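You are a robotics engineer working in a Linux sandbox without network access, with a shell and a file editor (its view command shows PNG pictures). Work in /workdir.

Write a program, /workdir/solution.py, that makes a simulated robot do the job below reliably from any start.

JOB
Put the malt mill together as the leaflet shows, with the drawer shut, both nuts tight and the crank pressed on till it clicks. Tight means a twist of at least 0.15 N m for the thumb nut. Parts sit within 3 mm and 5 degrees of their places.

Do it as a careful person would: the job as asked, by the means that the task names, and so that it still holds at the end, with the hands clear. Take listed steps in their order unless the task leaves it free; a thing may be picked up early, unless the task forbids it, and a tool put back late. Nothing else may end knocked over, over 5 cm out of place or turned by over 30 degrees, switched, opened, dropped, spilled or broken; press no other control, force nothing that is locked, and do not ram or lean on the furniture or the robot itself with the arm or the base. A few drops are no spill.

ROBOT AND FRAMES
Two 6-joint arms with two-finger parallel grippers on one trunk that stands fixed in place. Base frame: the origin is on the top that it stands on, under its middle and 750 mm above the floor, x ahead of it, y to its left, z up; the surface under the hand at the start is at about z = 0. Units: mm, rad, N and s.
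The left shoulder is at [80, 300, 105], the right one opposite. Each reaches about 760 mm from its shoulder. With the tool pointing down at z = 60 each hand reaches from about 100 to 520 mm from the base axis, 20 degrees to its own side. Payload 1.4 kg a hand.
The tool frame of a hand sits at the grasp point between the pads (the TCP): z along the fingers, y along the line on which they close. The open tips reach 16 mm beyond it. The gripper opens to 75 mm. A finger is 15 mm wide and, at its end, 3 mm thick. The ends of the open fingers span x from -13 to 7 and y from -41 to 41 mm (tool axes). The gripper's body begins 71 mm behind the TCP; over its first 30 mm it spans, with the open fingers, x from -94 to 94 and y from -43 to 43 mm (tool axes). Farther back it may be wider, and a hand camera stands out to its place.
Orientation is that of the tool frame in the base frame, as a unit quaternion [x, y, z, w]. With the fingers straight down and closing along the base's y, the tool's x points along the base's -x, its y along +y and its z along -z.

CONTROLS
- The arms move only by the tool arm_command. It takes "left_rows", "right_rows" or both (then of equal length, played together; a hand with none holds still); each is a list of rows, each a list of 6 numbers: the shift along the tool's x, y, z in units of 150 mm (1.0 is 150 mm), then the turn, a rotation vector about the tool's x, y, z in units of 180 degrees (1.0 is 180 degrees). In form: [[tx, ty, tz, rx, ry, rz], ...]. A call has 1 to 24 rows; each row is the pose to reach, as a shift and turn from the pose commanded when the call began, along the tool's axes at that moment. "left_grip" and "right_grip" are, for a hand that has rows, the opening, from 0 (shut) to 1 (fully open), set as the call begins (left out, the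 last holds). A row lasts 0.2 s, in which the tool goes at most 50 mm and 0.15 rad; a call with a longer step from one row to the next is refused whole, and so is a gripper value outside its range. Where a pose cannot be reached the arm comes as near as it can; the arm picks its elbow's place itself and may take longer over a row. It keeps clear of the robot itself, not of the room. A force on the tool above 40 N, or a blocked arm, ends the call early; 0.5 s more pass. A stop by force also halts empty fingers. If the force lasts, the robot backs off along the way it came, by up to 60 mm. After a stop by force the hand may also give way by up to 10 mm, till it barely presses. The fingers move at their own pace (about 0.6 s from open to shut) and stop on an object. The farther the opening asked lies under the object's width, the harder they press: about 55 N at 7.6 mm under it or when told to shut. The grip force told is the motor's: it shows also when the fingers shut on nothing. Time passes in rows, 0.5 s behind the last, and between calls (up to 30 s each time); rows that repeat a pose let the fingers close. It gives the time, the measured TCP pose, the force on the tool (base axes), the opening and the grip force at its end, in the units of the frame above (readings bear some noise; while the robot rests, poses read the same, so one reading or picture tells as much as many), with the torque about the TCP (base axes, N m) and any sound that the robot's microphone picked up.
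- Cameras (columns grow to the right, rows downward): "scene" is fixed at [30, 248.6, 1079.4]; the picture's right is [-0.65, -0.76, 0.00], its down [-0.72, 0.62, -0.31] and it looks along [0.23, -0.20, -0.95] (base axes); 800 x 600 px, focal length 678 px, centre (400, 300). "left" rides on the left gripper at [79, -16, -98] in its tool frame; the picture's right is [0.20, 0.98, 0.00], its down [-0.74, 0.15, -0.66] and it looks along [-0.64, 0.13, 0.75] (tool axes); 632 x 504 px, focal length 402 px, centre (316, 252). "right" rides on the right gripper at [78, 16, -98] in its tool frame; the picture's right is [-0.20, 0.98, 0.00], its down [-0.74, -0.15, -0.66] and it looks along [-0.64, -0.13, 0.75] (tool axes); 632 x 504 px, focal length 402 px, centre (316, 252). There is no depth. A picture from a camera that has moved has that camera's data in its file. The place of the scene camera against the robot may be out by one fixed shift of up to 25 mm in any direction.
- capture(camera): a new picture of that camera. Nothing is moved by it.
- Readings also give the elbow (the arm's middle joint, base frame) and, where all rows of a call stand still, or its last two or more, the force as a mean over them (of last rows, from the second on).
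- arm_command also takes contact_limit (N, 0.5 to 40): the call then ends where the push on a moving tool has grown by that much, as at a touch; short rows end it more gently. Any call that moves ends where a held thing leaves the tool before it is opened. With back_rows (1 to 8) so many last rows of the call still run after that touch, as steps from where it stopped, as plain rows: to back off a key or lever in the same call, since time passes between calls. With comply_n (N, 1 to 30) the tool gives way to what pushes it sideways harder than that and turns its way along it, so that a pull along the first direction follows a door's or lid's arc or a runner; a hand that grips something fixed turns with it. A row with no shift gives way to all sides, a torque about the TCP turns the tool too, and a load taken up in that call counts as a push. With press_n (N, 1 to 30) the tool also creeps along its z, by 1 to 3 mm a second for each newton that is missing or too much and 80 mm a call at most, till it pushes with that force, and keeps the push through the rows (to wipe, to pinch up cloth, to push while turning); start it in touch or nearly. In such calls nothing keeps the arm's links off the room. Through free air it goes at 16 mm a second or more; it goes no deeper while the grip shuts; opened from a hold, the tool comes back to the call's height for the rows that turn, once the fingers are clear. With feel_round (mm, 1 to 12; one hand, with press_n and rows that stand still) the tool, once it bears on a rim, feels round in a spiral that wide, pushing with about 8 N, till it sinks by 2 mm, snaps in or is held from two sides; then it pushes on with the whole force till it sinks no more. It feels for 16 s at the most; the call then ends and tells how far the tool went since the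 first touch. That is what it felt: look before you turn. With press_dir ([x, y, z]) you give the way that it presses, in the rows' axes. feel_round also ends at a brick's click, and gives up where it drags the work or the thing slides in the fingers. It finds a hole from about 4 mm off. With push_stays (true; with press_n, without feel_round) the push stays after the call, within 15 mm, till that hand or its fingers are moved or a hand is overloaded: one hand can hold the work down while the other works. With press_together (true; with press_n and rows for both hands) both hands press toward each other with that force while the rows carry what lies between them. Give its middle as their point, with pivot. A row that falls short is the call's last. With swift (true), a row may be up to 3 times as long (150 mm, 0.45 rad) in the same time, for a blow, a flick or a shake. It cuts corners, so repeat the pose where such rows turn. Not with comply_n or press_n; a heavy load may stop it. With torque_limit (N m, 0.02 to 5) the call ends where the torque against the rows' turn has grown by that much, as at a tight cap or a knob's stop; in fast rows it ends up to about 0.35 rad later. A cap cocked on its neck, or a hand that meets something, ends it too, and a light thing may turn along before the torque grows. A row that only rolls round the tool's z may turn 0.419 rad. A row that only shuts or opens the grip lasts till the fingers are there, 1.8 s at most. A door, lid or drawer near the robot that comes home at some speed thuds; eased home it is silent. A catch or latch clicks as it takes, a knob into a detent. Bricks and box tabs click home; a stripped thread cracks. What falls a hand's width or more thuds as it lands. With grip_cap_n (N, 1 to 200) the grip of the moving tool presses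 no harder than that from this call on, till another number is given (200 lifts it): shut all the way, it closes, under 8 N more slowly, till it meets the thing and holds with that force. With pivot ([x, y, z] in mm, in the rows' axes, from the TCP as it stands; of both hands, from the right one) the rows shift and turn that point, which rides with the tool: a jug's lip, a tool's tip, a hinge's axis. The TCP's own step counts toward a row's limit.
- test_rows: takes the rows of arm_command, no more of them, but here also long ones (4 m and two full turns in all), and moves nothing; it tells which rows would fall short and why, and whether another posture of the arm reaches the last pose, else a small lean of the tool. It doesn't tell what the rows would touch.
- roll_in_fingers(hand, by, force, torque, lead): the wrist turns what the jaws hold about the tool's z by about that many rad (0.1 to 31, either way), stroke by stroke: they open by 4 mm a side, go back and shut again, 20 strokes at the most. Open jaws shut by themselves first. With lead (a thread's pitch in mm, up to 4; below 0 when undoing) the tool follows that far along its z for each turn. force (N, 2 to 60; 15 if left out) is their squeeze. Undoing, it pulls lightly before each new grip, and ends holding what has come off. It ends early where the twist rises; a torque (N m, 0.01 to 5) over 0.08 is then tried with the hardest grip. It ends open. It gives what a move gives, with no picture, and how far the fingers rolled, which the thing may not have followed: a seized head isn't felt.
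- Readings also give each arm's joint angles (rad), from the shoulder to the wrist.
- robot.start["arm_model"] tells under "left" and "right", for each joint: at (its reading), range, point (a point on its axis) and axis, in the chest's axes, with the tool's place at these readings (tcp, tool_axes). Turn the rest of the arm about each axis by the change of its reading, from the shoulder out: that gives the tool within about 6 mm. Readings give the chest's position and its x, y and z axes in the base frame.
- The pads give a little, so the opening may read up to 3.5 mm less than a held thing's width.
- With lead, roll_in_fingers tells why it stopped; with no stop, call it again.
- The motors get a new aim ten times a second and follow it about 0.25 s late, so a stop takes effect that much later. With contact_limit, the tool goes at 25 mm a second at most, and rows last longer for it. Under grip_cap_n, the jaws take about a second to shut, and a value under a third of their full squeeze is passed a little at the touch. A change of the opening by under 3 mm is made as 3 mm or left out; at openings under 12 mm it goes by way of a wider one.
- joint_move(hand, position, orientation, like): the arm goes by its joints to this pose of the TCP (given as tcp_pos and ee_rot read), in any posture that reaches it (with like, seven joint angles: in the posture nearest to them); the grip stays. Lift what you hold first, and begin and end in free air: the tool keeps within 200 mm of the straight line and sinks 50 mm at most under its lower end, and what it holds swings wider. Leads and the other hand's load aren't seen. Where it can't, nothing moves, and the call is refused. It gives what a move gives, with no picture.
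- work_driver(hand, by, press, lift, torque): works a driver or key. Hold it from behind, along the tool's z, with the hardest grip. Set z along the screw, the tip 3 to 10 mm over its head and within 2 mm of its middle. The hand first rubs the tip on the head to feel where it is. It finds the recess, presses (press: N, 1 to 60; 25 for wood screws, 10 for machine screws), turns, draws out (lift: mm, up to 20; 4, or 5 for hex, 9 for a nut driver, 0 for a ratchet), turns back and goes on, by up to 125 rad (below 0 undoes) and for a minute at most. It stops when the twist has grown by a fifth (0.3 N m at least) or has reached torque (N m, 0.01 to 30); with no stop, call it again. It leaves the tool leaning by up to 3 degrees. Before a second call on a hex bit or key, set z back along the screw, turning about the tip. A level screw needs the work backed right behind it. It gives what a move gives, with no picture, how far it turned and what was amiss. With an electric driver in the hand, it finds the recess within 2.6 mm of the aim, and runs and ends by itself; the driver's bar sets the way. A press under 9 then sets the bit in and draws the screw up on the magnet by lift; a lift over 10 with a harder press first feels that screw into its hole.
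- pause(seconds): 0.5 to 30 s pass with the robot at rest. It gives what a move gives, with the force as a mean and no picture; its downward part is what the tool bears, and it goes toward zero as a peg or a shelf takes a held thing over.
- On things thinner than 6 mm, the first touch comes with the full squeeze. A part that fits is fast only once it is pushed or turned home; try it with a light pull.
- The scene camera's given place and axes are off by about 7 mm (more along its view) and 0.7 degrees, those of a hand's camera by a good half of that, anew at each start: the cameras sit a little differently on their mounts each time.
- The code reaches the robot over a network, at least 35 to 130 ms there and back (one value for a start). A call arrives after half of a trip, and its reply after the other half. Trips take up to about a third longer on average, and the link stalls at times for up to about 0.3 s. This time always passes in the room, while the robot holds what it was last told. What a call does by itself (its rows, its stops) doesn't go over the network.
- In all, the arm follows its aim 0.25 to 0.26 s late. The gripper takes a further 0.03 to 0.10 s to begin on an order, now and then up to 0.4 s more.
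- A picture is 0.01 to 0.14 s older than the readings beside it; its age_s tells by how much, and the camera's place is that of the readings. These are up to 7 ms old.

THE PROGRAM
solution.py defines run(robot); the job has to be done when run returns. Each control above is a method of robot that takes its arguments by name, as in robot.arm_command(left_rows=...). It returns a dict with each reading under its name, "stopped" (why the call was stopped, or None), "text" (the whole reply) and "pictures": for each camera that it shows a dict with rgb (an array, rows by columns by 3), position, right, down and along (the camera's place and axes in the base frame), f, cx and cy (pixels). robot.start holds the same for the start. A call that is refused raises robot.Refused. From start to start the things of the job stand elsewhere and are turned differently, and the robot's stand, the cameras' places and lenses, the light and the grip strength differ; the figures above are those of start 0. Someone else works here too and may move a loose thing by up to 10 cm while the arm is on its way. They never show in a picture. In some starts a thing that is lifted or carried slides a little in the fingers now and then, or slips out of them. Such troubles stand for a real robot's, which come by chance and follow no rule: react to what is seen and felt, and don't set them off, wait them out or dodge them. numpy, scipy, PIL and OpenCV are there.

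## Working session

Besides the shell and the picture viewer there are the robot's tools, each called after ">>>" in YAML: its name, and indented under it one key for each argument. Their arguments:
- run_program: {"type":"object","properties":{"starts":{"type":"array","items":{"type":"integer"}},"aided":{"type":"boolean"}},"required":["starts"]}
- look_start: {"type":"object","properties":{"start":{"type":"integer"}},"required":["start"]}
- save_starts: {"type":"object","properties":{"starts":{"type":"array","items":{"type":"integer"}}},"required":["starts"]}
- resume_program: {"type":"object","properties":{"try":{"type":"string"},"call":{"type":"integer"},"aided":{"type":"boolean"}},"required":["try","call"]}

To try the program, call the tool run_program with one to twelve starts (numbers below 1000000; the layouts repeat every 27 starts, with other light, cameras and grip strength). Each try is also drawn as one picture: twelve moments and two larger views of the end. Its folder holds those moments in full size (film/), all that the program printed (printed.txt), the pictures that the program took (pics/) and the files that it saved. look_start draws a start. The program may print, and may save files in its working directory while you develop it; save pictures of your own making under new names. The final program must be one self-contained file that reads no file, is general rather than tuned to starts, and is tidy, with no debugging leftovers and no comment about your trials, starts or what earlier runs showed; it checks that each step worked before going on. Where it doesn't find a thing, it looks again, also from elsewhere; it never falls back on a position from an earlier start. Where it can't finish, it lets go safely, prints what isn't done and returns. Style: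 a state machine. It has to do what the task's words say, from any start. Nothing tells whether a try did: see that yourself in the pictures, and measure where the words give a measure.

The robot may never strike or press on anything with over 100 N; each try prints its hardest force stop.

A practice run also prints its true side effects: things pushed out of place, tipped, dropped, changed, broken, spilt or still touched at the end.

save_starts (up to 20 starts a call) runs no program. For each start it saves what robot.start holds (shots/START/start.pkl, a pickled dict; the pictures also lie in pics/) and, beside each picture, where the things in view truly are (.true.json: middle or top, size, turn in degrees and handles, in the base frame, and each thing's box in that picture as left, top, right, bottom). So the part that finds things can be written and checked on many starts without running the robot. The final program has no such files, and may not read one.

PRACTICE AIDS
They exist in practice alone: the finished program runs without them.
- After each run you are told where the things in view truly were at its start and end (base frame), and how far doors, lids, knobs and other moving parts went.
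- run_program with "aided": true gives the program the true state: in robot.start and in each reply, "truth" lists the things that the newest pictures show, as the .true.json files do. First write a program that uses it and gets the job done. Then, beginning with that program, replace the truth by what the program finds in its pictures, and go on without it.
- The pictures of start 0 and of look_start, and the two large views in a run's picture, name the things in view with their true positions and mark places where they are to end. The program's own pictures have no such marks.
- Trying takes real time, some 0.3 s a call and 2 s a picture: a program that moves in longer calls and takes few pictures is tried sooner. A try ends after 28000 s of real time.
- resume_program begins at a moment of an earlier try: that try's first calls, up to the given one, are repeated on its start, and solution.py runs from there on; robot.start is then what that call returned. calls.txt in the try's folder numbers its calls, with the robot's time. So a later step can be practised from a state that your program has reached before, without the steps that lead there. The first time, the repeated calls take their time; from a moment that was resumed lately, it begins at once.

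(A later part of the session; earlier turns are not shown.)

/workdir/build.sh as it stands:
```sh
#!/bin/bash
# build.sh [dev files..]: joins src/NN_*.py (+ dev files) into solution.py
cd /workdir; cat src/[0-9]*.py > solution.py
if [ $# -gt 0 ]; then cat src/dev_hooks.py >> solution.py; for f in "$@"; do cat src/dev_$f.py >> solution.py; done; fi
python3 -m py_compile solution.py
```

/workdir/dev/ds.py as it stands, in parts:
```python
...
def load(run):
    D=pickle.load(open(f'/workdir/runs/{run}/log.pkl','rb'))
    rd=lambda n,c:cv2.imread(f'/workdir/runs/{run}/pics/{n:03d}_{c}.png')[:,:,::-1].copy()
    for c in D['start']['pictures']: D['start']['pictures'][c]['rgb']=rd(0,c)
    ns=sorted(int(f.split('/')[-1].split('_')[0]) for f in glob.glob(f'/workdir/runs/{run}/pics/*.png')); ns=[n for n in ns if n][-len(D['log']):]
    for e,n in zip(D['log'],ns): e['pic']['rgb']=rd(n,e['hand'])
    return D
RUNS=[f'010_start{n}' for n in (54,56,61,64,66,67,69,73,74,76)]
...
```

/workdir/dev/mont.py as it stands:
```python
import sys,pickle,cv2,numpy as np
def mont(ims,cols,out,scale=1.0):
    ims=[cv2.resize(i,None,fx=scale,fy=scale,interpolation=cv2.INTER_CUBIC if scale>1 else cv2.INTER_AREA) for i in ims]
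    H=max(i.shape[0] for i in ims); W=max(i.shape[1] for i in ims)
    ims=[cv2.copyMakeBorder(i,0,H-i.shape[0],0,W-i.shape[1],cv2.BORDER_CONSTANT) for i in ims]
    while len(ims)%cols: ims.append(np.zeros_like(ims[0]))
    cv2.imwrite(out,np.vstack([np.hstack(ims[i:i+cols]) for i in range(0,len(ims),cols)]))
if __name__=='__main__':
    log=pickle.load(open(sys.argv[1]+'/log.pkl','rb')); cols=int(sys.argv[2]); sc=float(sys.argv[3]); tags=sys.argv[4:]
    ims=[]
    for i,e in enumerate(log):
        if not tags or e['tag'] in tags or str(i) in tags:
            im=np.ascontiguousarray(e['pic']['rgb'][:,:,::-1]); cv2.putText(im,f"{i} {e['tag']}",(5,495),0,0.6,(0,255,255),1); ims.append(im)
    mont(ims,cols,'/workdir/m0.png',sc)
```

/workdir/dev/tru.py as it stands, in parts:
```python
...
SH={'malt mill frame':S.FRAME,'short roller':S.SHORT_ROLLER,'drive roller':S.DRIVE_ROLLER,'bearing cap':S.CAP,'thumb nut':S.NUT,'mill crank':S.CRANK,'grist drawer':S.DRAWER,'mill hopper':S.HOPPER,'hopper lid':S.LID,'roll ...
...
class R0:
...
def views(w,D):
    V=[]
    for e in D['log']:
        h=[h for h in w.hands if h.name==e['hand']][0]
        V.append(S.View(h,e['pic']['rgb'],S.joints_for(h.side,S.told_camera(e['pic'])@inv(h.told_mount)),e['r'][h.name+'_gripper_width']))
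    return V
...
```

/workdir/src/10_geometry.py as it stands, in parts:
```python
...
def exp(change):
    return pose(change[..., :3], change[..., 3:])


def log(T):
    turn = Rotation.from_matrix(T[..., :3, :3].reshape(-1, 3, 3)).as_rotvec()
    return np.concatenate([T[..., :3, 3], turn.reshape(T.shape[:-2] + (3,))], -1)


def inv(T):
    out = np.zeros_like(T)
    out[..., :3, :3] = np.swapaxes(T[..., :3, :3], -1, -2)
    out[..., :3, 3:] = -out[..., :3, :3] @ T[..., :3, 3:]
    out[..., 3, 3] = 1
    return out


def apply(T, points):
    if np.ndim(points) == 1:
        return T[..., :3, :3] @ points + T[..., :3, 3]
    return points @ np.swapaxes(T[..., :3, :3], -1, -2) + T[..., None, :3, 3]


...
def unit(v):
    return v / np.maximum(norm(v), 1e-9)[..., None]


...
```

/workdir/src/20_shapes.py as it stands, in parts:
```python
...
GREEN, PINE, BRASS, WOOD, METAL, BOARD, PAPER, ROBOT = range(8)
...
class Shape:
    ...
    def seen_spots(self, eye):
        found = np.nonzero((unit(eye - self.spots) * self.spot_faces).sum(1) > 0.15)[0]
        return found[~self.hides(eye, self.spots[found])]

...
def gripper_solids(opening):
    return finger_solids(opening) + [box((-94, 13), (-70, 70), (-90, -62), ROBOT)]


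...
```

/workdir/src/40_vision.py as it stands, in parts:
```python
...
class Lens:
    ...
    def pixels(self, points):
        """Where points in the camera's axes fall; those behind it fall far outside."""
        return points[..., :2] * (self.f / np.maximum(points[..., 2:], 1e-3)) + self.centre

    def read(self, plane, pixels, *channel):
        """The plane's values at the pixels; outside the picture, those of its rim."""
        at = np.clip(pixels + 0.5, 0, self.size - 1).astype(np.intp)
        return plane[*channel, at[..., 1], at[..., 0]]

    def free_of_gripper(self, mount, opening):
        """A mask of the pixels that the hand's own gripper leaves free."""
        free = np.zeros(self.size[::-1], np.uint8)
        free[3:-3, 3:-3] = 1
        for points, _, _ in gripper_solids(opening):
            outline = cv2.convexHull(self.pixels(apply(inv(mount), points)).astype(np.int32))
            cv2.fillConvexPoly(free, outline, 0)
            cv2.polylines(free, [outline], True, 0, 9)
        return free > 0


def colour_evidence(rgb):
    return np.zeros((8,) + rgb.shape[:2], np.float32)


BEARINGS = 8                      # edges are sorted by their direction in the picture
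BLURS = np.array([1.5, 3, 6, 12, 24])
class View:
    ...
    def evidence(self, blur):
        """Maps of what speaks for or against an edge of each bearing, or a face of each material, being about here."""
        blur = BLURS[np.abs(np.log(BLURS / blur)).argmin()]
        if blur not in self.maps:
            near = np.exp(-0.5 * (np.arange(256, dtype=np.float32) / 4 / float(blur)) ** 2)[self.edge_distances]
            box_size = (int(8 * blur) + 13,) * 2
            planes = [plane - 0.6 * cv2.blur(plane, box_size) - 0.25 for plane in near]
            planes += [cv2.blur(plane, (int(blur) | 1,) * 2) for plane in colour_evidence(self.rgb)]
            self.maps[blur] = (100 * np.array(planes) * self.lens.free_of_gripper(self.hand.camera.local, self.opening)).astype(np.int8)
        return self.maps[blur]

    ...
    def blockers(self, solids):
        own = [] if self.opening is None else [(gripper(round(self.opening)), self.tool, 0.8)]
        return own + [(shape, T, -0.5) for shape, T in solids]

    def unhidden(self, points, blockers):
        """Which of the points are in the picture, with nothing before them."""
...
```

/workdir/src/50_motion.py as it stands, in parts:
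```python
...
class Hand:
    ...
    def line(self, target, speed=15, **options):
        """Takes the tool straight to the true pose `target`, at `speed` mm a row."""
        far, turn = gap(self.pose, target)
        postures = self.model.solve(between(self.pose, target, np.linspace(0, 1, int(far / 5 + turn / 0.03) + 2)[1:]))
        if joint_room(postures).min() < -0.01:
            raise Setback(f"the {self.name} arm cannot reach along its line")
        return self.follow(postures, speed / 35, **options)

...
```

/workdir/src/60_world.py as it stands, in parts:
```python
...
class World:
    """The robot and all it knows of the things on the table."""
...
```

```bash
cd /workdir; cat src/50_motion.py src/60_world.py src/dev_hooks.py src/dev_survey.py dev/tru.py dev/ds.py dev/fake.py
```

```text
# --------------------------------------------------------------------------------------- motion

FAR = 40          # clearances beyond this are not worked out
FREE = 10         # the clearance kept in free air
JOINT_SPARE = 0.03


class Hand:
    """One arm with its gripper and camera."""

    def __init__(self, world, name):
        self.world, self.name, self.side = world, name, SIDES[name]
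        self.model = ArmModel(world.belief, self.side, np.zeros(6))
        self.take_readings(world.robot.start)
        self.told_mount = inv(self.told_pose) @ told_camera(world.robot.start["pictures"][name])
        self.camera = Thing(world.belief, name + " camera", None, self.model, self.told_mount, spread(2.5, 0.35 * DEG))
        self.lens = Lens(world.robot.start["pictures"][name])
        self.load = None

    @property
    def pose(self):
        return self.model.pose

    @property
    def other(self):
        return next(hand for hand in self.world.hands if hand is not self)

    def take_readings(self, reply):
        self.told_pose = links(self.side, np.delete(reply[self.name + "_joint angles"], 2))[-1]
        self.told_pose[:3, 3] = reply[self.name + "_tcp_pos"]
        self.model.set_joints(joints_for(self.side, self.told_pose))
        self.opening = reply[self.name + "_gripper_width"]
        self.force = np.array(reply.get(self.name + "_mean force", reply[self.name + "_contact_force"]))
        self.torque = np.array(reply[self.name + "_ft_torque"])

    # ---- what is in the way

    def balls(self, q, opening=None):
        """Centres and radii of balls that cover the arm; those far from the fingertips have some to spare."""
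        chain = self.model.links(q)
        hand = hand_balls(self.side, round(self.opening if opening is None else opening))
        arm = np.stack([apply(chain[link], np.array(point)) for link, point, _ in ARM_BALLS], -2)
        radii = np.r_[hand[:, 3] + np.clip(-0.06 * hand[:, 2], 0, 5), [radius + 5 for _, _, radius in ARM_BALLS]]
        return np.concatenate([apply(chain[-1], hand[:, :3]), arm], -2), radii

    def clearance(self, q, opening=None, ignore=(), extra=()):
        """The least gap between the arm, at each of the postures q, and anything else."""
        centres, radii = self.balls(q, opening)
        solids = self.world.obstacles(ignore=[*ignore, self.load]) + list(extra)
        room = least_gap(centres, radii, solids)
        outer, upper = slice(0, -len(ARM_BALLS)), slice(-len(ARM_BALLS), 5 - len(ARM_BALLS))
        big = radii > 8
        room = np.minimum(room, least_gap(centres[:, outer], radii[outer], [(FIXTURES, np.eye(4))]))
        room = np.minimum(room, ball_gap(centres[:, outer][:, big[outer]], radii[outer][big[outer]], centres[:, upper], radii[upper]))
        if self.other not in ignore:
            theirs, their_radii = self.other.balls(self.other.model.q[None])
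            mine, those = big | (np.arange(len(radii)) % 7 == 0), (their_radii > 8) | (np.arange(len(their_radii)) % 7 == 0)
            room = np.minimum(room, ball_gap(centres[:, mine], radii[mine], theirs[:, those], their_radii[those]) - 10)
        return room

    def load_clearance(self, q, ignore=()):
        if not self.load:
            return np.full(len(q), FAR)
        points = apply(self.model.tool(q) @ self.load.local, self.load.shape.skin)
        solids = self.world.obstacles(ignore=[*ignore, self.load]) + [(FIXTURES, np.eye(4))]
        theirs, their_radii = self.other.balls(self.other.model.q[None])
        room = ball_gap(points[:, ::9], 0, theirs[:, their_radii > 8], their_radii[their_radii > 8])
        return np.minimum(room, least_gap(points, np.zeros(points.shape[1]), solids))

    def room(self, q):
        return np.minimum(self.clearance(q), self.load_clearance(q))

    def route(self, goal):
        """Postures that lead to `goal` through free air: a straight way if there is one, else two random trees."""
        start = self.model.q
        ends = np.array([start, goal])
        end_room = np.minimum(self.room(ends) - 0.5, FREE)

        def free(a, b):
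            steps = np.linspace(a, b, int(np.abs(b - a) @ (45, 45, 35, 25, 20, 12)) + 2)
            need = np.minimum(FREE, (end_room + 40 * norm(steps[:, None] - ends)).min(1))
            return all((self.room(steps[k::3]) >= need[k::3]).all() for k in range(min(3, len(steps))))

        if free(start, goal):
            return [goal]
        trees = [[(start, None)], [(goal, None)]]
        for k in range(500):
            tree, other = trees[k % 2], trees[1 - k % 2]
            middle = start + (goal - start) * RANDOM.uniform() + (0, -0.25, -0.1, -0.1, 0, 0)
            aim = np.clip(middle + RANDOM.normal(size=6) * (0.15 + k / 500), JOINT_LOW + 0.1, JOINT_HIGH - 0.1)
            near = min(tree, key=lambda node: norm(node[0] - aim))
            aim = near[0] + (aim - near[0]) * min(1, RANDOM.uniform(0.15, 0.8) / norm(aim - near[0]))
            if not free(near[0], aim):
                continue
            tree.append((aim, near))
            meet = min(other, key=lambda node: norm(node[0] - aim))
            if free(aim, meet[0]):
                halves = [[], []]
                for half, node in zip(halves, (tree[-1], meet) if k % 2 == 0 else (meet, tree[-1])):
                    while node:
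                        half.append(node[0])
                        node = node[1]
                rest, way = halves[0][::-1] + halves[1], []
                while len(rest) > 1:
                    rest = rest[next((j for j in range(len(rest) - 1, 1, -1) if free(rest[0], rest[j])), 1):]
                    way.append(rest[0])
                return way
        raise Setback(f"the {self.name} arm finds no free way")

    # ---- moving

    def play(self, told_poses, opening=None, **options):
        """Sends poses, in the terms of the readings, as rows.  Returns whether they ran to their end."""
        for k in range(0, len(told_poses), 24):
            rows = log(inv(self.told_pose) @ np.array(told_poses[k:k + 24])) / np.repeat([150, PI], 3)
            options[self.name + "_rows"] = rows.tolist()
            if opening is not None:
                options[self.name + "_grip"] = float(np.clip(opening / FULL_OPENING, 0, 1))
            reply = self.world.hear(self.world.robot.arm_command(**options))
            if reply["stopped"]:
                return False
        return True

    def follow(self, postures, pace=1.0, **options):
        """Moves through the postures, easing in and out; at pace 1 the tool goes 35 mm a row."""
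        dense = np.vstack([np.linspace(a, b, int(norm(b - a) * 100) + 2) for a, b in itertools.pairwise([self.model.q, *postures])])
        tools = links(self.side, dense)[-1]
        far, turn = gap(tools[:-1], tools[1:])
        gone = np.r_[0, np.cumsum(np.maximum(far / 35, turn / 0.11) / pace)]
        rows = int(gone[-1] * 1.15 + 1.7)
        shares = np.arange(1, rows + 1) / rows
        marks = gone[-1] * (shares - 0.14 * np.sin(2 * PI * shares) / (2 * PI))
        chosen = np.stack([np.interp(marks, gone, column) for column in dense.T], -1)
        return self.play(links(self.side, chosen)[-1], **options)

    def travel(self, goal, **options):
        """Goes through free air to the posture `goal`."""
        done = self.follow(self.route(goal), 0.75 if self.load else 1.0, **options)
        if done and np.abs(self.model.q - goal).max() > 3 * DEG:
            done = self.follow([goal], 0.5)
        if not done or np.abs(self.model.q - goal).max() > 5 * DEG:
            raise Setback(f"the {self.name} arm was held up on its way")

    def line(self, target, speed=15, **options):
        """Takes the tool straight to the true pose `target`, at `speed` mm a row."""
        far, turn = gap(self.pose, target)
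        postures = self.model.solve(between(self.pose, target, np.linspace(0, 1, int(far / 5 + turn / 0.03) + 2)[1:]))
        if joint_room(postures).min() < -0.01:
            raise Setback(f"the {self.name} arm cannot reach along its line")
        return self.follow(postures, speed / 35, **options)

    def settle(self, target, within=0.4, tries=4):
        """Corrects for the joints' lag till the tool rests at `target`."""
        for _ in range(tries):
            far, turn = gap(self.pose, target)
            if far + 40 * turn < within or not self.line(target):
                break

    def grip(self, opening, force=200):
        self.play([self.told_pose] * 2, opening, grip_cap_n=force)

    # ---- looking

    def snap(self):
        picture = self.world.robot.capture(camera=self.name)["pictures"][self.name]
        q = joints_for(self.side, told_camera(picture) @ inv(self.told_mount))
        self.model.set_joints(q)
        return View(self, picture["rgb"], q, self.opening)

    def viewpoints(self, targets, distances, flattest, count):
        """Up to `count` free postures from which the camera looks at one of the targets."""
        n = 25 * count
        down = np.arccos(RANDOM.uniform(np.cos(flattest), 1, n))
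        sight = apply(about(Z, RANDOM.uniform(0, 2 * PI, n)) @ about(Y, down), -Z)
        across = unit(np.cross(sight, RANDOM.normal(size=(n, 3))))
        eye = RANDOM.choice(targets, n) - sight * RANDOM.uniform(*distances, (n, 1))
        cameras = from_axes(across, np.cross(sight, across), sight, eye) @ about(X, RANDOM.uniform(-20, -8, n) * DEG)
        q = self.model.solve(cameras @ inv(self.camera.local))
        q = q[joint_room(q) > 0.08][:count]
        return q[self.room(q) > FREE + 8] if len(q) else q

    def coverage(self, q, points):
        """For each posture and point, the line of sight over its length squared; zero where the point is not in the picture."""
        cameras = self.model.tool(q) @ self.camera.local
        free = self.lens.free_of_gripper(self.camera.local, self.opening)
        shown = self.lens.read(free, self.lens.pixels(apply(inv(cameras), points)))
        sight = points - cameras[:, None, :3, 3]
        return sight * (shown / norm(sight) ** 2)[..., None]


def least_gap(centres, radii, solids):
    """For each row of balls, the least gap to the table and to the solids, given as (shape, pose)."""
    room = np.minimum((centres[..., 2] - radii).min(-1), FAR)
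    low, high = centres.min(1) - radii.max(), centres.max(1) + radii.max()
    for shape, T in solids:
        corners = apply(T, shape.corners)
        rows = np.nonzero(((low < corners.max(0) + FAR) & (high > corners.min(0) - FAR)).all(1))[0]
        local = apply(inv(T), centres[rows])
        beyond = np.maximum(shape.low - local, local - shape.high).max(-1) - radii
        row, ball = np.nonzero(beyond < room[rows, None])
        if len(row):
            np.minimum.at(room, rows[row], shape.heights(local[row, ball]).min(1) - radii[ball])
    return room


def ball_gap(centres, radii, others, other_radii):
    square = (centres ** 2).sum(-1)[..., None] + (others ** 2).sum(-1)[:, None] - 2 * centres @ np.swapaxes(others, 1, 2)
    return (np.sqrt(np.maximum(square, 0)) - np.reshape(radii, (-1, 1)) - other_radii).min((1, 2))


# ---------------------------------------------------------------------------------------- world

UNEXPLORED = Shape([box((100, 700), (-650, 650), (0, 70), PAPER), box((160, 700), (-220, 220), (0, 160), PAPER),
                    box((250, 700), (-420, 420), (0, 160), PAPER),
                    hull([(x, y, z) for x, z in ((440, 0), (570, 275), (800, 275), (800, 0)) for y in (-420, 420)], PAPER)], step=100)
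TABLE_SPOTS = np.array([(x, y, 20) for x in range(140, 541, 40) for y in range(-600, 601, 40)], float)
GOOD_FIT = 0.3
MODEL_DOUBT = spread(0.25, 0.15 * DEG)


class World:
    """The robot and all it knows of the things on the table."""

    def __init__(self, robot):
        self.robot, self.belief = robot, Belief()
        self.hands = [Hand(self, name) for name in SIDES]
        self.things = []
        self.explored = False

    def hear(self, reply):
        for hand in self.hands:
            hand.take_readings(reply)
        return reply

    def solids(self, but=None):
        return [(thing.shape, thing.pose) for thing in self.things if thing.known and thing is not but]

    def obstacles(self, ignore=()):
        known = [(thing.shape, thing.pose) for thing in self.things if thing.known and thing not in ignore]
        return known if self.explored else known + [(UNEXPLORED, np.eye(4))]

    def match(self, views, shape, guess, J, solids):
        """Fits a shape near the guess, whose doubt is that of J @ the belief's errors."""
        cov = self.belief.cov(J) + MODEL_DOUBT
        to_middle = adjoint(pose(-apply(guess, shape.middle)) @ guess)
        loose = to_middle @ cov @ to_middle.T
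        slack = np.sqrt(np.diag(loose) @ np.repeat([1, shape.radius ** 2 / 3], 3))
        starts = [guess] if slack < 2.5 else search(shape, guess[None], loose, views, 0.4 * slack, keep=1 + int(slack > 10))
        fit = max((Fit(shape, start, guess, cov, views, solids) for start in starts), key=lambda fit: fit.quality)
        fit.slack = slack
        return fit

    def take_in(self, fit, guess, J):
        blur = np.linalg.inv(np.eye(6) + fit.information @ MODEL_DOUBT)
        self.belief.learn(J, blur @ fit.information, blur @ (fit.pull + fit.information @ log(inv(guess) @ fit.pose)))

    def measure(self, view, thing, least=GOOD_FIT):
        """Matches the thing, near where it is believed to be, to the view; a good match goes into the belief."""
        J = thing.seen_from(view.hand.camera)[1]
        fit = self.match([view], thing.shape, thing.pose, J, self.solids(but=thing))
        if fit.quality > least and fit.amount > 12:
            self.take_in(fit, thing.pose, J)
            view.place()
        return fit

    def learn_mount(self, views):
        """The open fingers, the same in all of a camera's pictures, show how it sits."""
        hand = views[0].hand
        J = -adjoint(hand.camera.local) @ np.eye(len(self.belief.P))[hand.camera.at]
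        fit = self.match([View(hand, view.rgb, hand.model.q, None) for view in views], OPEN_FINGERS, hand.pose, J, [])
        if fit.quality > GOOD_FIT:
            self.take_in(fit, hand.pose, J)
        return fit

    def rise(self, hand):
        """Lifts the fingertips straight up from where they start, leaning the tool only as far as the reach asks."""
        start = hand.pose
        lean = unit(np.cross(start[:3, 3] - LINK_ENDS[0] * (1, hand.side, 1), Z))
        postures = []
        for height in np.linspace(start[2, 3], 230, 8)[1:]:
            tools = pose(np.r_[start[:2, 3], height], np.multiply.outer(np.arange(0, 60) * DEG, lean)) @ pose(-start[:3, 3]) @ start
            q = hand.model.solve(tools)
            postures.append(q[np.argmax(joint_room(q) > 0.08)])
        hand.follow(postures, 0.6)

    def tour(self, hand, spots, count):
        """Takes `count` pictures that between them show the spots several times, from near and from above."""
        q = hand.viewpoints(spots, (250, 480), 50 * DEG, 500)
        worth = np.clip(-400 * hand.coverage(q, spots)[..., 2], 0, 1) ** 2
        wanted, stops = np.ones(len(spots)), []
        for _ in range(count if len(q) else 0):
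            best = np.argmax(worth @ wanted)
            stops.append(q[best])
            wanted *= 1 - 0.7 * worth[best]
            worth *= np.minimum(norm(q - q[best]), 1)[:, None]
        views = []
        while stops:
            hand.travel(stops.pop(np.argmin(norm(np.array(stops) - hand.model.q))))
            views.append(hand.snap())
        return views

    def park(self, hand):
        hand.travel(np.array([-0.25, -0.45, 1.45, 1.25, PI / 2, 0]))


# ======================================================================= development only
import os, pickle, sys, time
np.set_printoptions(precision=2, suppress=True, linewidth=170)
class Spy:
    """Counts calls, keeps truth and a light log."""
    def __init__(s, robot):
        s.robot, s.start, s.Refused, s.calls, s.truth, s.log, s.last = robot, robot.start, robot.Refused, 0, {}, [], robot.start
        s.note(robot.start)
    def note(s, r):
        if r.get('truth'): s.now = r['truth']
    def __getattr__(s, name):
        if name.startswith('__') or name in ('robot', 'now'): raise AttributeError(name)
        def call(**kw):
            r = getattr(s.robot, name)(**kw); s.calls += 1; s.note(r)
            if name == 'capture':
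                s.log.append(dict(call=s.calls, hand=kw['camera'], pic={k: v for k, v in r['pictures'][kw['camera']].items() if k != 'rgb'}, r={k: v for k, v in s.last.items() if k not in ('pictures', 'truth', 'text')}, truth=r.get('truth')))
            elif name != 'test_rows':
                s.last = r
                extra = {a: b for a, b in r.items() if a not in s.start and not any(w in a for w in ('joints allow', 'mean force', 'stops so far', 'stopped in'))}
                if r['stopped'] or extra: print('  !', s.calls, str(r['stopped'])[:150], str(extra)[:260])
            return r
        return call
def run(robot):
    spy = Spy(robot); w = World(spy); t = time.time()
    for h in w.hands: w.rise(h)
    for h in w.hands: w.park(h)
    for h in w.hands: w.tour(h, TABLE_SPOTS[TABLE_SPOTS[:, 1] * h.side > -130], 12); w.park(h)
    pickle.dump(dict(log=spy.log, start={k: (v if k != 'pictures' else {c: {a: b for a, b in p.items() if a != 'rgb'} for c, p in v.items()}) for k, v in robot.start.items()}), open('log.pkl', 'wb'))
    print('real', round(time.time() - t))
from ds import *
sys.path.insert(0,'/workdir')
import solution as S
from solution import pose,about,X,Y,Z,DEG,PI,inv,apply,log,spread,gap
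SH={'malt mill frame':S.FRAME,'short roller':S.SHORT_ROLLER,'drive roller':S.DRIVE_ROLLER,'bearing cap':S.CAP,'thumb nut':S.NUT,'mill crank':S.CRANK,'grist drawer':S.DRAWER,'mill hopper':S.HOPPER,'hopper lid':S.LID,'roller board':S.ROLLER_BOARD,'hopper board':S.HOPPER_BOARD,'malt mill leaflet':S.LEAFLET}
def truths(D):
    out=[]
    for tr in [D['start'].get('truth') or []]+[e['truth'] or [] for e in D['log']]:
        for t in tr:
            if t['name'] in SH and not any(o['name']==t['name'] and np.linalg.norm(np.subtract(o['centre'],t['centre']))<8 for o in out): out.append(t)
    return out
def tpose(t):
    sh=SH[t['name']]; R=about(Z,t['yaw']*DEG)
    if 'roller' in t['name'] and 'board' not in t['name']: R=about(Z,PI/2)@R
    if 'crank' in t['name']: R=about(Z,-PI/2)@R@about(X,PI/2)
    return pose(t['centre'])@R@pose(-sh.middle)
class R0:
    def __init__(s,D): s.start=D['start']
def views(w,D):
    V=[]
    for e in D['log']:
        h=[h for h in w.hands if h.name==e['hand']][0]
        V.append(S.View(h,e['pic']['rgb'],S.joints_for(h.side,S.told_camera(e['pic'])@inv(h.told_mount)),e['r'][h.name+'_gripper_width']))
    return V
def overlay(v,solids,scale=1,col=(0,0,255),im=None):
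    im=cv2.resize(np.ascontiguousarray(v.rgb[:,:,::-1]),None,fx=scale,fy=scale,interpolation=cv2.INTER_CUBIC) if im is None else im
    for k,(sh,T) in enumerate(solids):
        I=sh.seen_edges(apply(inv(T),v.camera[:3,3])); I=I[v.unhidden(apply(T,sh.edges[I]),v.blockers(solids[:k]+solids[k+1:]))]
        for p in (v.lens.pixels(apply(inv(v.camera)@T,sh.edges[I]))+.5)*scale: cv2.circle(im,(int(p[0]),int(p[1])),int(scale>=2),col,-1)
    return im
if __name__=='__main__':
  for r in RUNS:
    D=load(r); w=S.World(R0(D)); t0=time.time()
    for t in truths(D):
        if 'cap' in t['name'] or 'nut' in t['name'] or 'lid' in t['name']:
            if t['tilt']>3: continue
        w.things.append(S.Thing(w.belief,t['name'],SH[t['name']],None,tpose(t),spread(.6,.5*DEG) if 'leaf' not in t['name'] else spread(5,2*DEG)))
    w.things.sort(key=lambda t:-t.shape.radius*(3 if 'frame' in t.name else 0 if 'leaf' in t.name else 1))
    V=views(w,D); Q={}; done=set()
    for h in w.hands: f=w.learn_mount([v for v in V if v.hand is h][::2]); print('  mount',round(f.quality,2),log(inv(h.told_mount)@h.camera.local)*np.repeat([1,57.3],3),end='')
    print()
    for rnd,least in enumerate((.5,.45,.4,.4,.3)):
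      for i,v in enumerate(V):
        v.hand.model.set_joints(v.q); v.place()
        for t in w.things:
            if (i,t) in done or 'leaf' in t.name or (rnd<3 and 'frame' not in t.name): continue
            if v.unhidden(apply(t.pose,t.shape.spots[::8]),v.blockers([])).mean()<(.6,.45,.3,.25,.1)[rnd]: continue
            f=w.measure(v,t,least); Q[i,t]=f
            if f.quality>least: done.add((i,t))
    print(r,round(time.time()-t0),np.array([np.median([f.quality for (i,u),f in Q.items() if u is t and f.amount>12]) for t in w.things if 'leaf' not in t.name]))
    for h in w.hands: print('   ',np.degrees(h.model.errors[:10]),h.model.errors[10:13],np.degrees(h.model.errors[13:15]),log(inv(h.told_mount)@h.camera.local)*np.repeat([1,57.3],3))
    cams=[]
    for v in V: v.hand.model.set_joints(v.q); v.place(); cams.append((v.camera,v.tool))
    pickle.dump(dict(cams=cams,things=[(t.name,t.pose) for t in w.things]),open(f'/workdir/runs/{r}/cal.pkl','wb'))
    if r==RUNS[0]: mont([overlay(V[i],w.solids())[:400] for i in (2,5,7,14,17,20)],3,'../m0.png',.8)
import sys,pickle,glob,json,time,numpy as np,cv2
from mont import mont
np.set_printoptions(precision=2,suppress=True,linewidth=170)
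def load(run):
    D=pickle.load(open(f'/workdir/runs/{run}/log.pkl','rb'))
    rd=lambda n,c:cv2.imread(f'/workdir/runs/{run}/pics/{n:03d}_{c}.png')[:,:,::-1].copy()
    for c in D['start']['pictures']: D['start']['pictures'][c]['rgb']=rd(0,c)
    ns=sorted(int(f.split('/')[-1].split('_')[0]) for f in glob.glob(f'/workdir/runs/{run}/pics/*.png')); ns=[n for n in ns if n][-len(D['log']):]
    for e,n in zip(D['log'],ns): e['pic']['rgb']=rd(n,e['hand'])
    return D
RUNS=[f'010_start{n}' for n in (54,56,61,64,66,67,69,73,74,76)]
if __name__=='__main__':
    ims=[]
    for r in RUNS:
        D=load(r); ims+=[D['log'][i]['pic']['rgb'][:330,:,::-1] for i in (5,17)]
    mont(ims,4,'../m0.png',.6)
import sys,pickle,numpy as np
sys.path.insert(0,'/workdir')
import solution as S
class Fake:
    Refused=RuntimeError
    def __init__(s,n):
        s.start=pickle.load(open(f'/workdir/shots/{n}/start.pkl','rb')); s.r=dict(s.start); s.r['stopped']=None; s.n=0
        s.T={h:S.links(sd,np.delete(s.r[h+'_joint angles'],2))[-1] for h,sd in S.SIDES.items()}
        s.M={h:S.inv(s.T[h])@S.told_camera(s.start['pictures'][h]) for h in S.SIDES}
    def arm_command(s,**kw):
        for h,sd in S.SIDES.items():
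            if h+'_rows' in kw:
                R=S.exp(np.array([[0]*6]+kw[h+'_rows'])*np.repeat([150,np.pi],3)); d,a=S.gap(R[:-1],R[1:]); assert d.max()<=50 and a.max()<=.15,(d,a); s.n+=len(d)
                s.T[h]=s.T[h]@R[-1]; s.r[h+'_joint angles']=np.insert(S.joints_for(sd,s.T[h]),2,0); s.r[h+'_tcp_pos']=s.T[h][:3,3]
            if h+'_grip' in kw: s.r[h+'_gripper_width']=75*kw[h+'_grip']
        return dict(s.r)
    def capture(s,camera):
        C=s.T[camera]@s.M[camera]; p=dict(s.start['pictures'][camera]); p.update(right=C[:3,0],down=C[:3,1],along=C[:3,2],position=C[:3,3]); return dict(pictures={camera:p})
if __name__=='__main__':
    import os; os.chdir('/tmp')
    for n in sys.argv[1:]: f=Fake(n); S.run(f); print(f.n,'rows')
```

View /workdir/start0/pics/000_scene.png

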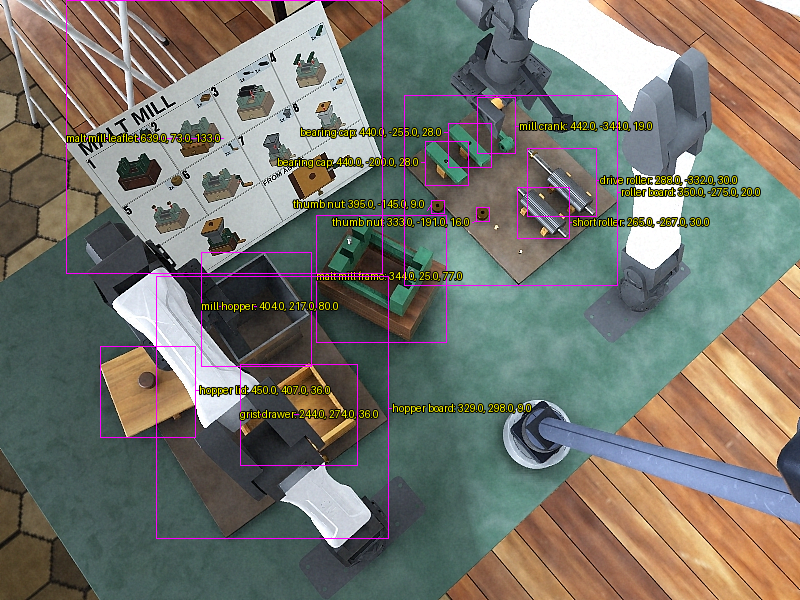

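```bash
cd /workdir; python3 - <<'E'
import re
p='src/40_vision.py'; s=open(p).read()
s=s.replace("        for points, _, _ in gripper_solids(opening):\n","        for points, _, _ in gripper_solids(opening) if opening is not None else []:\n")
open(p,'w').write(s)
E
./build.sh survey; cd dev; time python3 tru.py
```

```text
  mount 0.38 [ 0.5   2.47 -7.14 -0.23 -0.07 -0.06]  mount 0.3 [-0.  0.  0.  0.  0.  0.]
010_start54 9 [0.57 0.44 0.47 0.57 0.58 0.47 0.49 0.51 0.52 0.68 0.64 0.59]
    [-0.82 -0.28 -1.84 -0.78 -3.08 -2.71  0.04  0.18 -0.07  1.4 ] [-7.9  2.3 -1.1] [ 0.59 -0.23] [ 0.76  3.05 -7.28  0.04 -0.22 -0.14]
    [ 0.26  0.63 -0.91 -3.48  0.31 -3.63  0.02  0.12 -0.03  0.68] [-16.66   2.32   1.69] [ 0.22 -0.61] [-2.29 -3.19  0.6  -0.04  0.04  0.11]
  mount 0.41 [ 2.23 -0.01  4.15 -0.5  -0.1  -0.09]  mount 0.34 [-1.36  4.65 -5.62  0.82 -0.41  0.23]
010_start56 6 [0.57 0.3  0.52 0.59 0.57 0.44 0.56 0.49 0.69 0.63 0.63]
    [-0.7   0.54 -1.15  2.81 -2.17 -4.05  0.03  0.15  0.26  0.69] [10.26 -0.31 -3.63] [ 0.02 -0.68] [ 2.21  0.35  4.07 -0.32 -0.06 -0.06]
    [-0.24  0.44 -1.13  3.9  -2.02  3.93  0.07  0.12  0.24  1.44] [14.08 -6.82 -2.93] [-0.4  -0.89] [-1.22  4.11 -5.56  0.52 -0.42  0.22]
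  mount 0.28 [ 0. -0.  0.  0.  0.  0.]  mount 0.3 [ 1.37  1.03 -8.09  0.43 -0.14  0.15]
010_start61 7 [ 0.5   0.36  0.54  0.58  0.55  0.56  0.48  0.55  0.63  0.63 -0.04  0.52]
    [ 0.09  0.24 -0.67  1.5   0.07 -2.18  0.04  0.17  0.32  0.85] [ 8.25 -0.64 -2.06] [ 0.12 -0.71] [ 2.65 -1.88 -1.89  0.27 -0.03 -0.13]
    [ 0.08 -0.35 -1.26 -4.08 -1.37  3.57  0.1   0.19  0.15  0.76] [-17.7   -6.68  -0.7 ] [-0.48 -0.61] [ 0.97  0.76 -7.88  0.15 -0.03  0.34]
  mount 0.4 [-1.38 -0.69  0.31 -0.09  0.02 -0.06]  mount 0.23 [ 0. -0.  0.  0.  0.  0.]
010_start64 8 [0.57 0.36 0.49 0.1  0.52 0.41 0.55 0.45 0.64 0.7  0.6  0.65]
    [-0.31  0.28 -0.03  3.04 -0.82  1.59  0.06  0.15  0.41  1.37] [14.78  2.47 -2.31] [-0.16 -1.35] [-1.4  -0.6   0.21 -0.06 -0.02 -0.07]
    [-0.14 -0.17 -1.27 -0.19 -0.92  1.06  0.08  0.18  0.2   0.61] [-2.21 -1.39 -3.71] [-0.12 -0.61] [-1.5   0.33  2.16 -0.11  0.11  0.2 ]
  mount 0.32 [ 3.11  1.51  1.01 -0.43 -0.09 -0.11]  mount 0.37 [ 0.82 -0.24  2.41 -0.26 -0.14  0.23]
010_start66 6 [0.58 0.56 0.47 0.59 0.52 0.4  0.36 0.53 0.38 0.65 0.6 ]
    [ 0.38  0.28 -0.79 -1.93  1.19  1.35  0.02  0.15  0.13  0.34] [-7.88 -0.35 -0.07] [ 0.23 -0.56] [ 2.96  2.18  0.93 -0.08 -0.02 -0.03]
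    [ 0.33  0.48 -0.69 -1.44  1.12 -0.46  0.05  0.12  0.23  0.9 ] [-6.13 -0.08 -0.04] [ 0.16 -0.99] [ 1.13  0.21  2.3  -0.07 -0.16  0.13]
  mount 0.38 [-4.    2.42 -5.26 -0.05 -0.05 -0.33]  mount 0.36 [ 4.14 -1.37 -4.56  0.28 -0.24  0.08]
010_start67 6 [0.58 0.42 0.54 0.61 0.57 0.34 0.43 0.39 0.65 0.68 0.61]
    [ 0.47 -0.35 -0.74 -3.6   0.57  0.45  0.06  0.19 -0.01  1.09] [-13.9    0.65   1.27] [ 0.04 -0.58] [-3.99  2.75 -5.22 -0.03  0.08 -0.33]
    [ 0.34  0.19 -0.78 -0.63  1.54  2.33  0.08  0.13  0.28  1.21] [-4.2   0.17  0.52] [-0.31 -1.02] [ 4.11 -1.46 -4.7   0.26  0.01  0.11]
  mount 0.15 [ 0.  0. -0.  0.  0.  0.]  mount 0.37 [ 3.6   4.38 -1.78 -0.05 -0.05 -0.02]
010_start69 6 [0.52 0.36 0.49 0.6  0.58 0.48 0.46 0.41 0.61]
    [ 0.43 -0.08 -1.06 -0.18  1.52  3.39  0.05  0.17  0.33  0.82] [-1.95  0.92  0.48] [-0.01 -0.59] [  2.36  -5.04 -10.05   0.27   0.28   0.09]
    [-0.66  0.1  -1.17 -0.45 -2.18 -2.15  0.07  0.12  0.26  0.36] [-3.18 -0.11 -0.38] [-0.34 -0.49] [ 3.63  4.58 -1.95  0.11 -0.1  -0.05]
  mount 0.32 [ 1.68  1.12  1.7  -0.5  -0.22  0.19]  mount 0.31 [-2.37 -3.69  1.04 -0.82 -0.2  -0.14]
010_start73 6 [0.57 0.39 0.47 0.6  0.38 0.39 0.54 0.41 0.6  0.62]
    [-0.59  0.58 -0.6   1.09 -1.81 -1.78  0.02  0.14  0.1   0.43] [ 5.42  0.26 -1.12] [ 0.33 -0.99] [ 1.75  1.73  1.54 -0.14 -0.15  0.22]
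    [-0.69 -0.39 -1.1  -3.83 -1.84  4.54  0.07  0.1   0.08 -0.18] [-18.48  -4.33  -0.58] [-0.13 -0.05] [-2.1  -3.    0.7  -0.21 -0.31 -0.3 ]
  mount 0.39 [ 2.39 -0.44 -1.7  -0.23  0.14 -0.35]  mount 0.39 [ 3.88  3.71  1.07  0.05 -0.43  0.1 ]
010_start74 5 [0.54 0.52 0.45 0.61 0.61 0.54 0.39 0.57 0.39 0.67 0.66]
    [-0.17  0.38 -0.6   1.6  -0.66 -5.15  0.02  0.17  0.15  0.67] [ 7.59 -1.32 -0.05] [ 0.14 -0.61] [ 2.59 -0.45 -1.82 -0.15  0.17 -0.38]
    [ 0.07  0.7  -0.7   0.31  1.03  3.44  0.05  0.15  0.53  1.26] [ 0.65 -0.31 -0.85] [ 0.16 -1.24] [ 3.94  3.85  1.14 -0.01 -0.42  0.11]
  mount 0.41 [ 3.7  -0.97  5.76 -0.04  0.29 -0.03]  mount 0.35 [ 1.62 -1.25  1.91  0.16  0.27  0.04]
010_start76 6 [0.5  0.43 0.46 0.58 0.53 0.45 0.43 0.4  0.49 0.64 0.61]
    [ 0.39 -0.14 -1.61 -1.    1.56  1.97  0.04  0.23  0.41  1.11] [-6.21 -1.01  0.58] [ 0.03 -0.21] [ 3.65 -0.63  5.73  0.07  0.28 -0.02]
    [ 0.59  0.06 -0.7   2.88  0.81 -0.81  0.07  0.15  0.23  0.93] [10.46 -0.76 -1.69] [-0.22 -0.52] [ 1.45 -0.66  1.98  0.38  0.35  0.11]
real	1m8.907s
user	2m6.552s
sys	0m0.857s
```

```bash
cd /workdir; sed -i 's/self.told_mount, spread(2.5, 0.35 \* DEG))/self.told_mount, spread((2.7, 2.7, 5), 0.3 * DEG))/' src/50_motion.py; ./build.sh survey; cd dev; cat > col.py <<'E'
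from tru import *
rows=[]
for ri,r in enumerate(RUNS):
    D=load(r); w=S.World(R0(D)); C=pickle.load(open(f'/workdir/runs/{r}/cal.pkl','rb')); V=views(w,D)
    sol=[(SH[n],T) for n,T in C['things']]
    for vi,(v,(cam,tool)) in enumerate(zip(V,C['cams'])):
        v.camera,v.tool=cam,tool
        rgb=cv2.blur(v.rgb,(3,3)).astype(float)
        P=np.c_[np.random.uniform(100,560,3000),np.random.uniform(-600,600,3000),np.zeros(3000)]
        P=P[v.unhidden(P,[(a,b,4) for a,b,_ in v.blockers(sol)])]
        c=v.lens.read(rgb,v.lens.pixels(apply(inv(cam),P)))[:300]
        rows+=[np.r_[ri,vi,-1,8,x,1] for x in c]
        for k,(sh,T) in enumerate(sol):
            I=sh.seen_spots(apply(inv(T),cam[:3,3])); I=I[v.unhidden(apply(T,sh.spots[I]),v.blockers(sol[:k]+sol[k+1:]))][:100]
            c=v.lens.read(rgb,v.lens.pixels(apply(inv(cam)@T,sh.spots[I])))
            rows+=[np.r_[ri,vi,list(SH).index(C['things'][k][0]),m,x,(T[:3,:3]@n)[2]] for m,x,n in zip(sh.spot_materials[I],c,sh.spot_faces[I])]
np.save('col.npy',np.array(rows))
E
python3 col.py; cat > col2.py <<'E'
import numpy as np,cv2
from mont import mont
A=np.load('col.npy'); L=np.log(A[:,4:7]+8); u=L[:,0]-L[:,1]; v=L[:,2]-L[:,1]; g=L.mean(1)
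names='frame short drive cap nut crank drawer hopper lid rboard hboard leaflet'.split(); mats='GREEN PINE BRASS WOOD METAL BOARD PAPER ROBOT TABLE'.split()
np.set_printoptions(precision=2,suppress=True,linewidth=170)
for r in range(10):
  for h in (0,1):
    m=(A[:,0]==r)&(A[:,1]//12==h); t=m&(A[:,3]==8); print(r,h,np.median(A[t,4:7],0),np.median(u[t]).round(2),np.median(v[t]).round(2),end=' | ')
    u[m]-=np.median(u[t]); v[m]-=np.median(v[t]); g[m]-=np.median(g[t])
  print()
ims=[]
for k in range(-1,12):
  for mt in range(9):
    m=(A[:,2]==k)&(A[:,3]==mt)
    if m.sum()<150: continue
    print(names[k] if k>=0 else 'table',mats[mt],m.sum(),*[np.percentile(x[m],[10,50,90]) for x in (u,v,g)])
    H=np.histogram2d(v[m],u[m],[50,70],[[-1.6,.6],[-.8,2]])[0]; im=cv2.resize((255*(H/H.max())**.4).astype(np.uint8),None,fx=3,fy=3,interpolation=0); im=cv2.cvtColor(im,cv2.COLOR_GRAY2BGR)
    cv2.circle(im,(60,109),2,(0,0,255),-1); cv2.putText(im,(names[k] if k>=0 else 'table')+' '+mats[mt],(2,12),0,.4,(0,255,255)); ims.append(im)
mont(ims,5,'../m0.png',1)
E
python3 col2.py
```

```text
0 0 [107. 140. 122.] -0.25 -0.13 | 0 1 [ 91. 122. 100.] -0.25 -0.18 | 
1 0 [111. 133. 106.] -0.17 -0.22 | 1 1 [ 99. 128. 102.] -0.24 -0.21 | 
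2 0 [126. 157. 143.] -0.21 -0.09 | 2 1 [ 83. 114. 102.] -0.28 -0.1 | 
3 0 [111. 151. 132.] -0.28 -0.12 | 3 1 [ 94. 121.  99.] -0.21 -0.18 | 
4 0 [ 86. 112.  97.] -0.24 -0.13 | 4 1 [ 86. 116.  96.] -0.27 -0.16 | 
5 0 [120. 149. 132.] -0.19 -0.11 | 5 1 [134. 183. 164.] -0.29 -0.1 | 
6 0 [127. 155. 132.] -0.2 -0.14 | 6 1 [108. 132. 112.] -0.22 -0.15 | 
7 0 [106. 130. 106.] -0.22 -0.2 | 7 1 [115. 154. 128.] -0.27 -0.17 | 
8 0 [ 89. 103.  81.] -0.14 -0.23 | 8 1 [115. 149. 121.] -0.23 -0.19 | 
9 0 [110. 132. 113.] -0.18 -0.15 | 9 1 [102. 127. 110.] -0.21 -0.13 | 
table TABLE 62326 [-0.05  0.    0.06] [-0.03  0.    0.03] [-0.4   0.    0.21]
frame GREEN 4264 [-0.44 -0.3   0.03] [-0.25 -0.18 -0.08] [-0.98 -0.41  0.18]
frame WOOD 4676 [0.33 0.53 0.65] [-0.3  -0.2  -0.07] [-1.35 -0.66 -0.08]
short METAL 5613 [0.2  0.24 0.33] [-0.01  0.1   0.16] [-0.55  0.06  0.61]
drive BRASS 194 [0.33 0.43 0.53] [-0.58 -0.27 -0.05] [-0.76 -0.31  0.06]
drive METAL 5555 [0.2  0.24 0.3 ] [0.01 0.1  0.16] [-0.48  0.12  0.66]
cap GREEN 10153 [-0.4  -0.34 -0.07] [-0.19 -0.12 -0.05] [-0.54  0.    0.24]
cap BRASS 492 [-0.07  0.42  0.65] [-0.8  -0.35 -0.14] [-1.5  -1.   -0.41]
nut BRASS 8797 [0.43 0.52 0.64] [-0.95 -0.77 -0.31] [-1.2  -0.53 -0.18]
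crank GREEN 4332 [-0.39 -0.28 -0.03] [-0.21 -0.13 -0.07] [-0.75 -0.12  0.19]
crank PINE 3530 [0.26 0.42 0.6 ] [-0.55 -0.36 -0.1 ] [-0.41  0.31  0.59]
drawer PINE 6553 [0.31 0.57 0.73] [-0.79 -0.55 -0.14] [-0.74 -0.17  0.49]
hopper METAL 7595 [0.13 0.22 0.38] [-0.1   0.02  0.15] [-0.94 -0.54  0.31]
lid PINE 2795 [0.25 0.36 0.5 ] [-0.46 -0.26  0.08] [0.   0.45 0.67]
rboard PINE 628 [0.26 0.48 0.62] [-0.57 -0.38 -0.13] [-0.86 -0.06  0.42]
rboard BOARD 9902 [0.27 0.36 0.4 ] [-0.09 -0.05 -0.01] [-0.65 -0.2   0.05]
hboard PINE 371 [0.27 0.45 0.62] [-0.5  -0.26 -0.02] [-1.4  -0.36  0.49]
hboard BOARD 9392 [0.3  0.34 0.41] [-0.1  -0.04  0.01] [-0.86 -0.24  0.12]
leaflet PAPER 8510 [0.19 0.23 0.35] [-0.07  0.09  0.13] [-0.06  0.53  0.72]
```

View /workdir/m0.png

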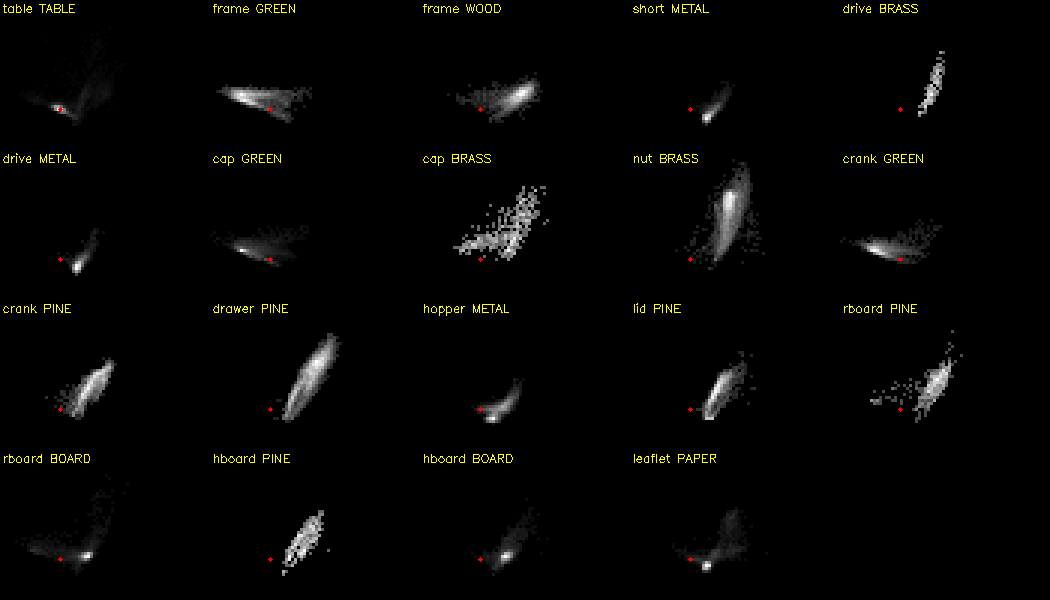

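```bash
cd /workdir; python3 - <<'E'
p='src/40_vision.py'; s=open(p).read()
a=s.index("def colour_evidence"); b=s.index("BEARINGS = 8")
s=s[:a]+'''def colour_table():
    """For each material and tint (log red/green, log blue/green), how much the tint speaks for it.

    Glare and shade move a tint along its line to grey, so it scatters more along that line.
    """
    tints = np.stack(np.meshgrid(TINT_STEPS, TINT_STEPS, indexing="ij"), -1)

    def density(u, v, along, across):
        way = unit(np.array([u, v]))
        off = tints - (u, v)
        return np.exp(-0.5 * ((off @ way / along) ** 2 + (off @ (-way[1], way[0]) / across) ** 2)) / (along * across)

    materials = np.array([density(*tint) for tint in TINTS])
    usual = 0.5 * density(*TABLE_TINT) + 0.2 * materials[BOARD] + 0.05 * materials[METAL] + 0.3
    return (0.7 * materials / (materials + usual) - 0.3).astype(np.float32)


TINT_STEPS = np.arange(-64, 64) / 40
TINTS = [(-0.52, -0.3, 0.2, 0.09), (0.25, -0.55, 0.3, 0.09), (0.3, -0.85, 0.3, 0.09), (0.3, -0.35, 0.15, 0.08),
         (0, -0.07, 0.1, 0.08), (0.12, -0.2, 0.08, 0.07), (0, -0.05, 0.08, 0.08), (0, -0.05, 0.08, 0.08)]
TABLE_TINT = (-0.23, -0.16, 0.08, 0.06)
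COLOUR_TABLE = colour_table()


def colour_evidence(rgb):
    level = np.log(cv2.blur(rgb, (3, 3)).astype(np.float32) + 8)
    steps = np.clip(40 * (level[..., ::2] - level[..., 1:2]) + 64.5, 0, 127).astype(np.intp)
    return COLOUR_TABLE[:, steps[..., 0], steps[..., 1]]


'''+s[b:]
s=s.replace("planes += [cv2.blur(plane, (int(blur) | 1,) * 2) for plane in colour_evidence(self.rgb)]","planes += [cv2.blur(plane, (int(blur) | 1,) * 2) for plane in colour_evidence(self.rgb)]")
open(p,'w').write(s)
E
./build.sh survey; cd dev; cat > t1.py <<'E'
from tru import *
ims=[]
for r,i in ((RUNS[0],14),(RUNS[5],17),(RUNS[8],5),(RUNS[3],20)):
    D=load(r); rgb=D['log'][i]['pic']['rgb']; E=S.colour_evidence(rgb); g=lambda a,b,c:(np.stack([E[a],E[b],E[c]],-1)*360+108).clip(0,255).astype(np.uint8)
    ims+=[rgb[:400,:,::-1],g(S.METAL,S.GREEN,S.BRASS)[:400],g(S.BOARD,S.PINE,S.WOOD)[:400]]
mont(ims,3,'../m0.png',.6)
E
python3 t1.py; cd ..; sed -n 1,40p tab.py; python3 -c "
import json,glob
print(open(glob.glob('shots/2/*scene*.true.json')[0]).read()[:1500] if glob.glob('shots/2/*scene*.true.json') else glob.glob('shots/2/*'))"
```

```text
import json,pickle,collections
rows=collections.defaultdict(list)
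for i in range(40):
    seen={}
    for c in ('scene','left','right'):
        for t in json.load(open(f'shots/{i}/pics/000_{c}.true.json'))['things']:
            seen[(t['name'],tuple(t['centre']))]=t
    for t in seen.values():
        rows[t['name']].append((i,t))
for n,l in rows.items():
    print(n, l[0][1]['size'])
    for i,t in l:
        if i<29: print('  ',i,[int(v) for v in t['centre']],'yaw',t['yaw'],'tilt',t['tilt'],t['foot_top_z'],{k:v for k,v in t.items() if k not in('name','centre','size','yaw','tilt','foot_top_z','box')} or '', '' if t['size']==l[0][1]['size'] else t['size'])
for i in range(40):
    d=pickle.load(open(f'shots/{i}/start.pkl','rb'))
    s=d['pictures']['scene']
    print(i,s['position'],s['f'],d['left_tcp_pos'],d['right_tcp_pos'],d['pictures']['left']['f'],d['pictures']['right']['f'],d['chest position'])
['shots/2/start.pkl', 'shots/2/pics']
```

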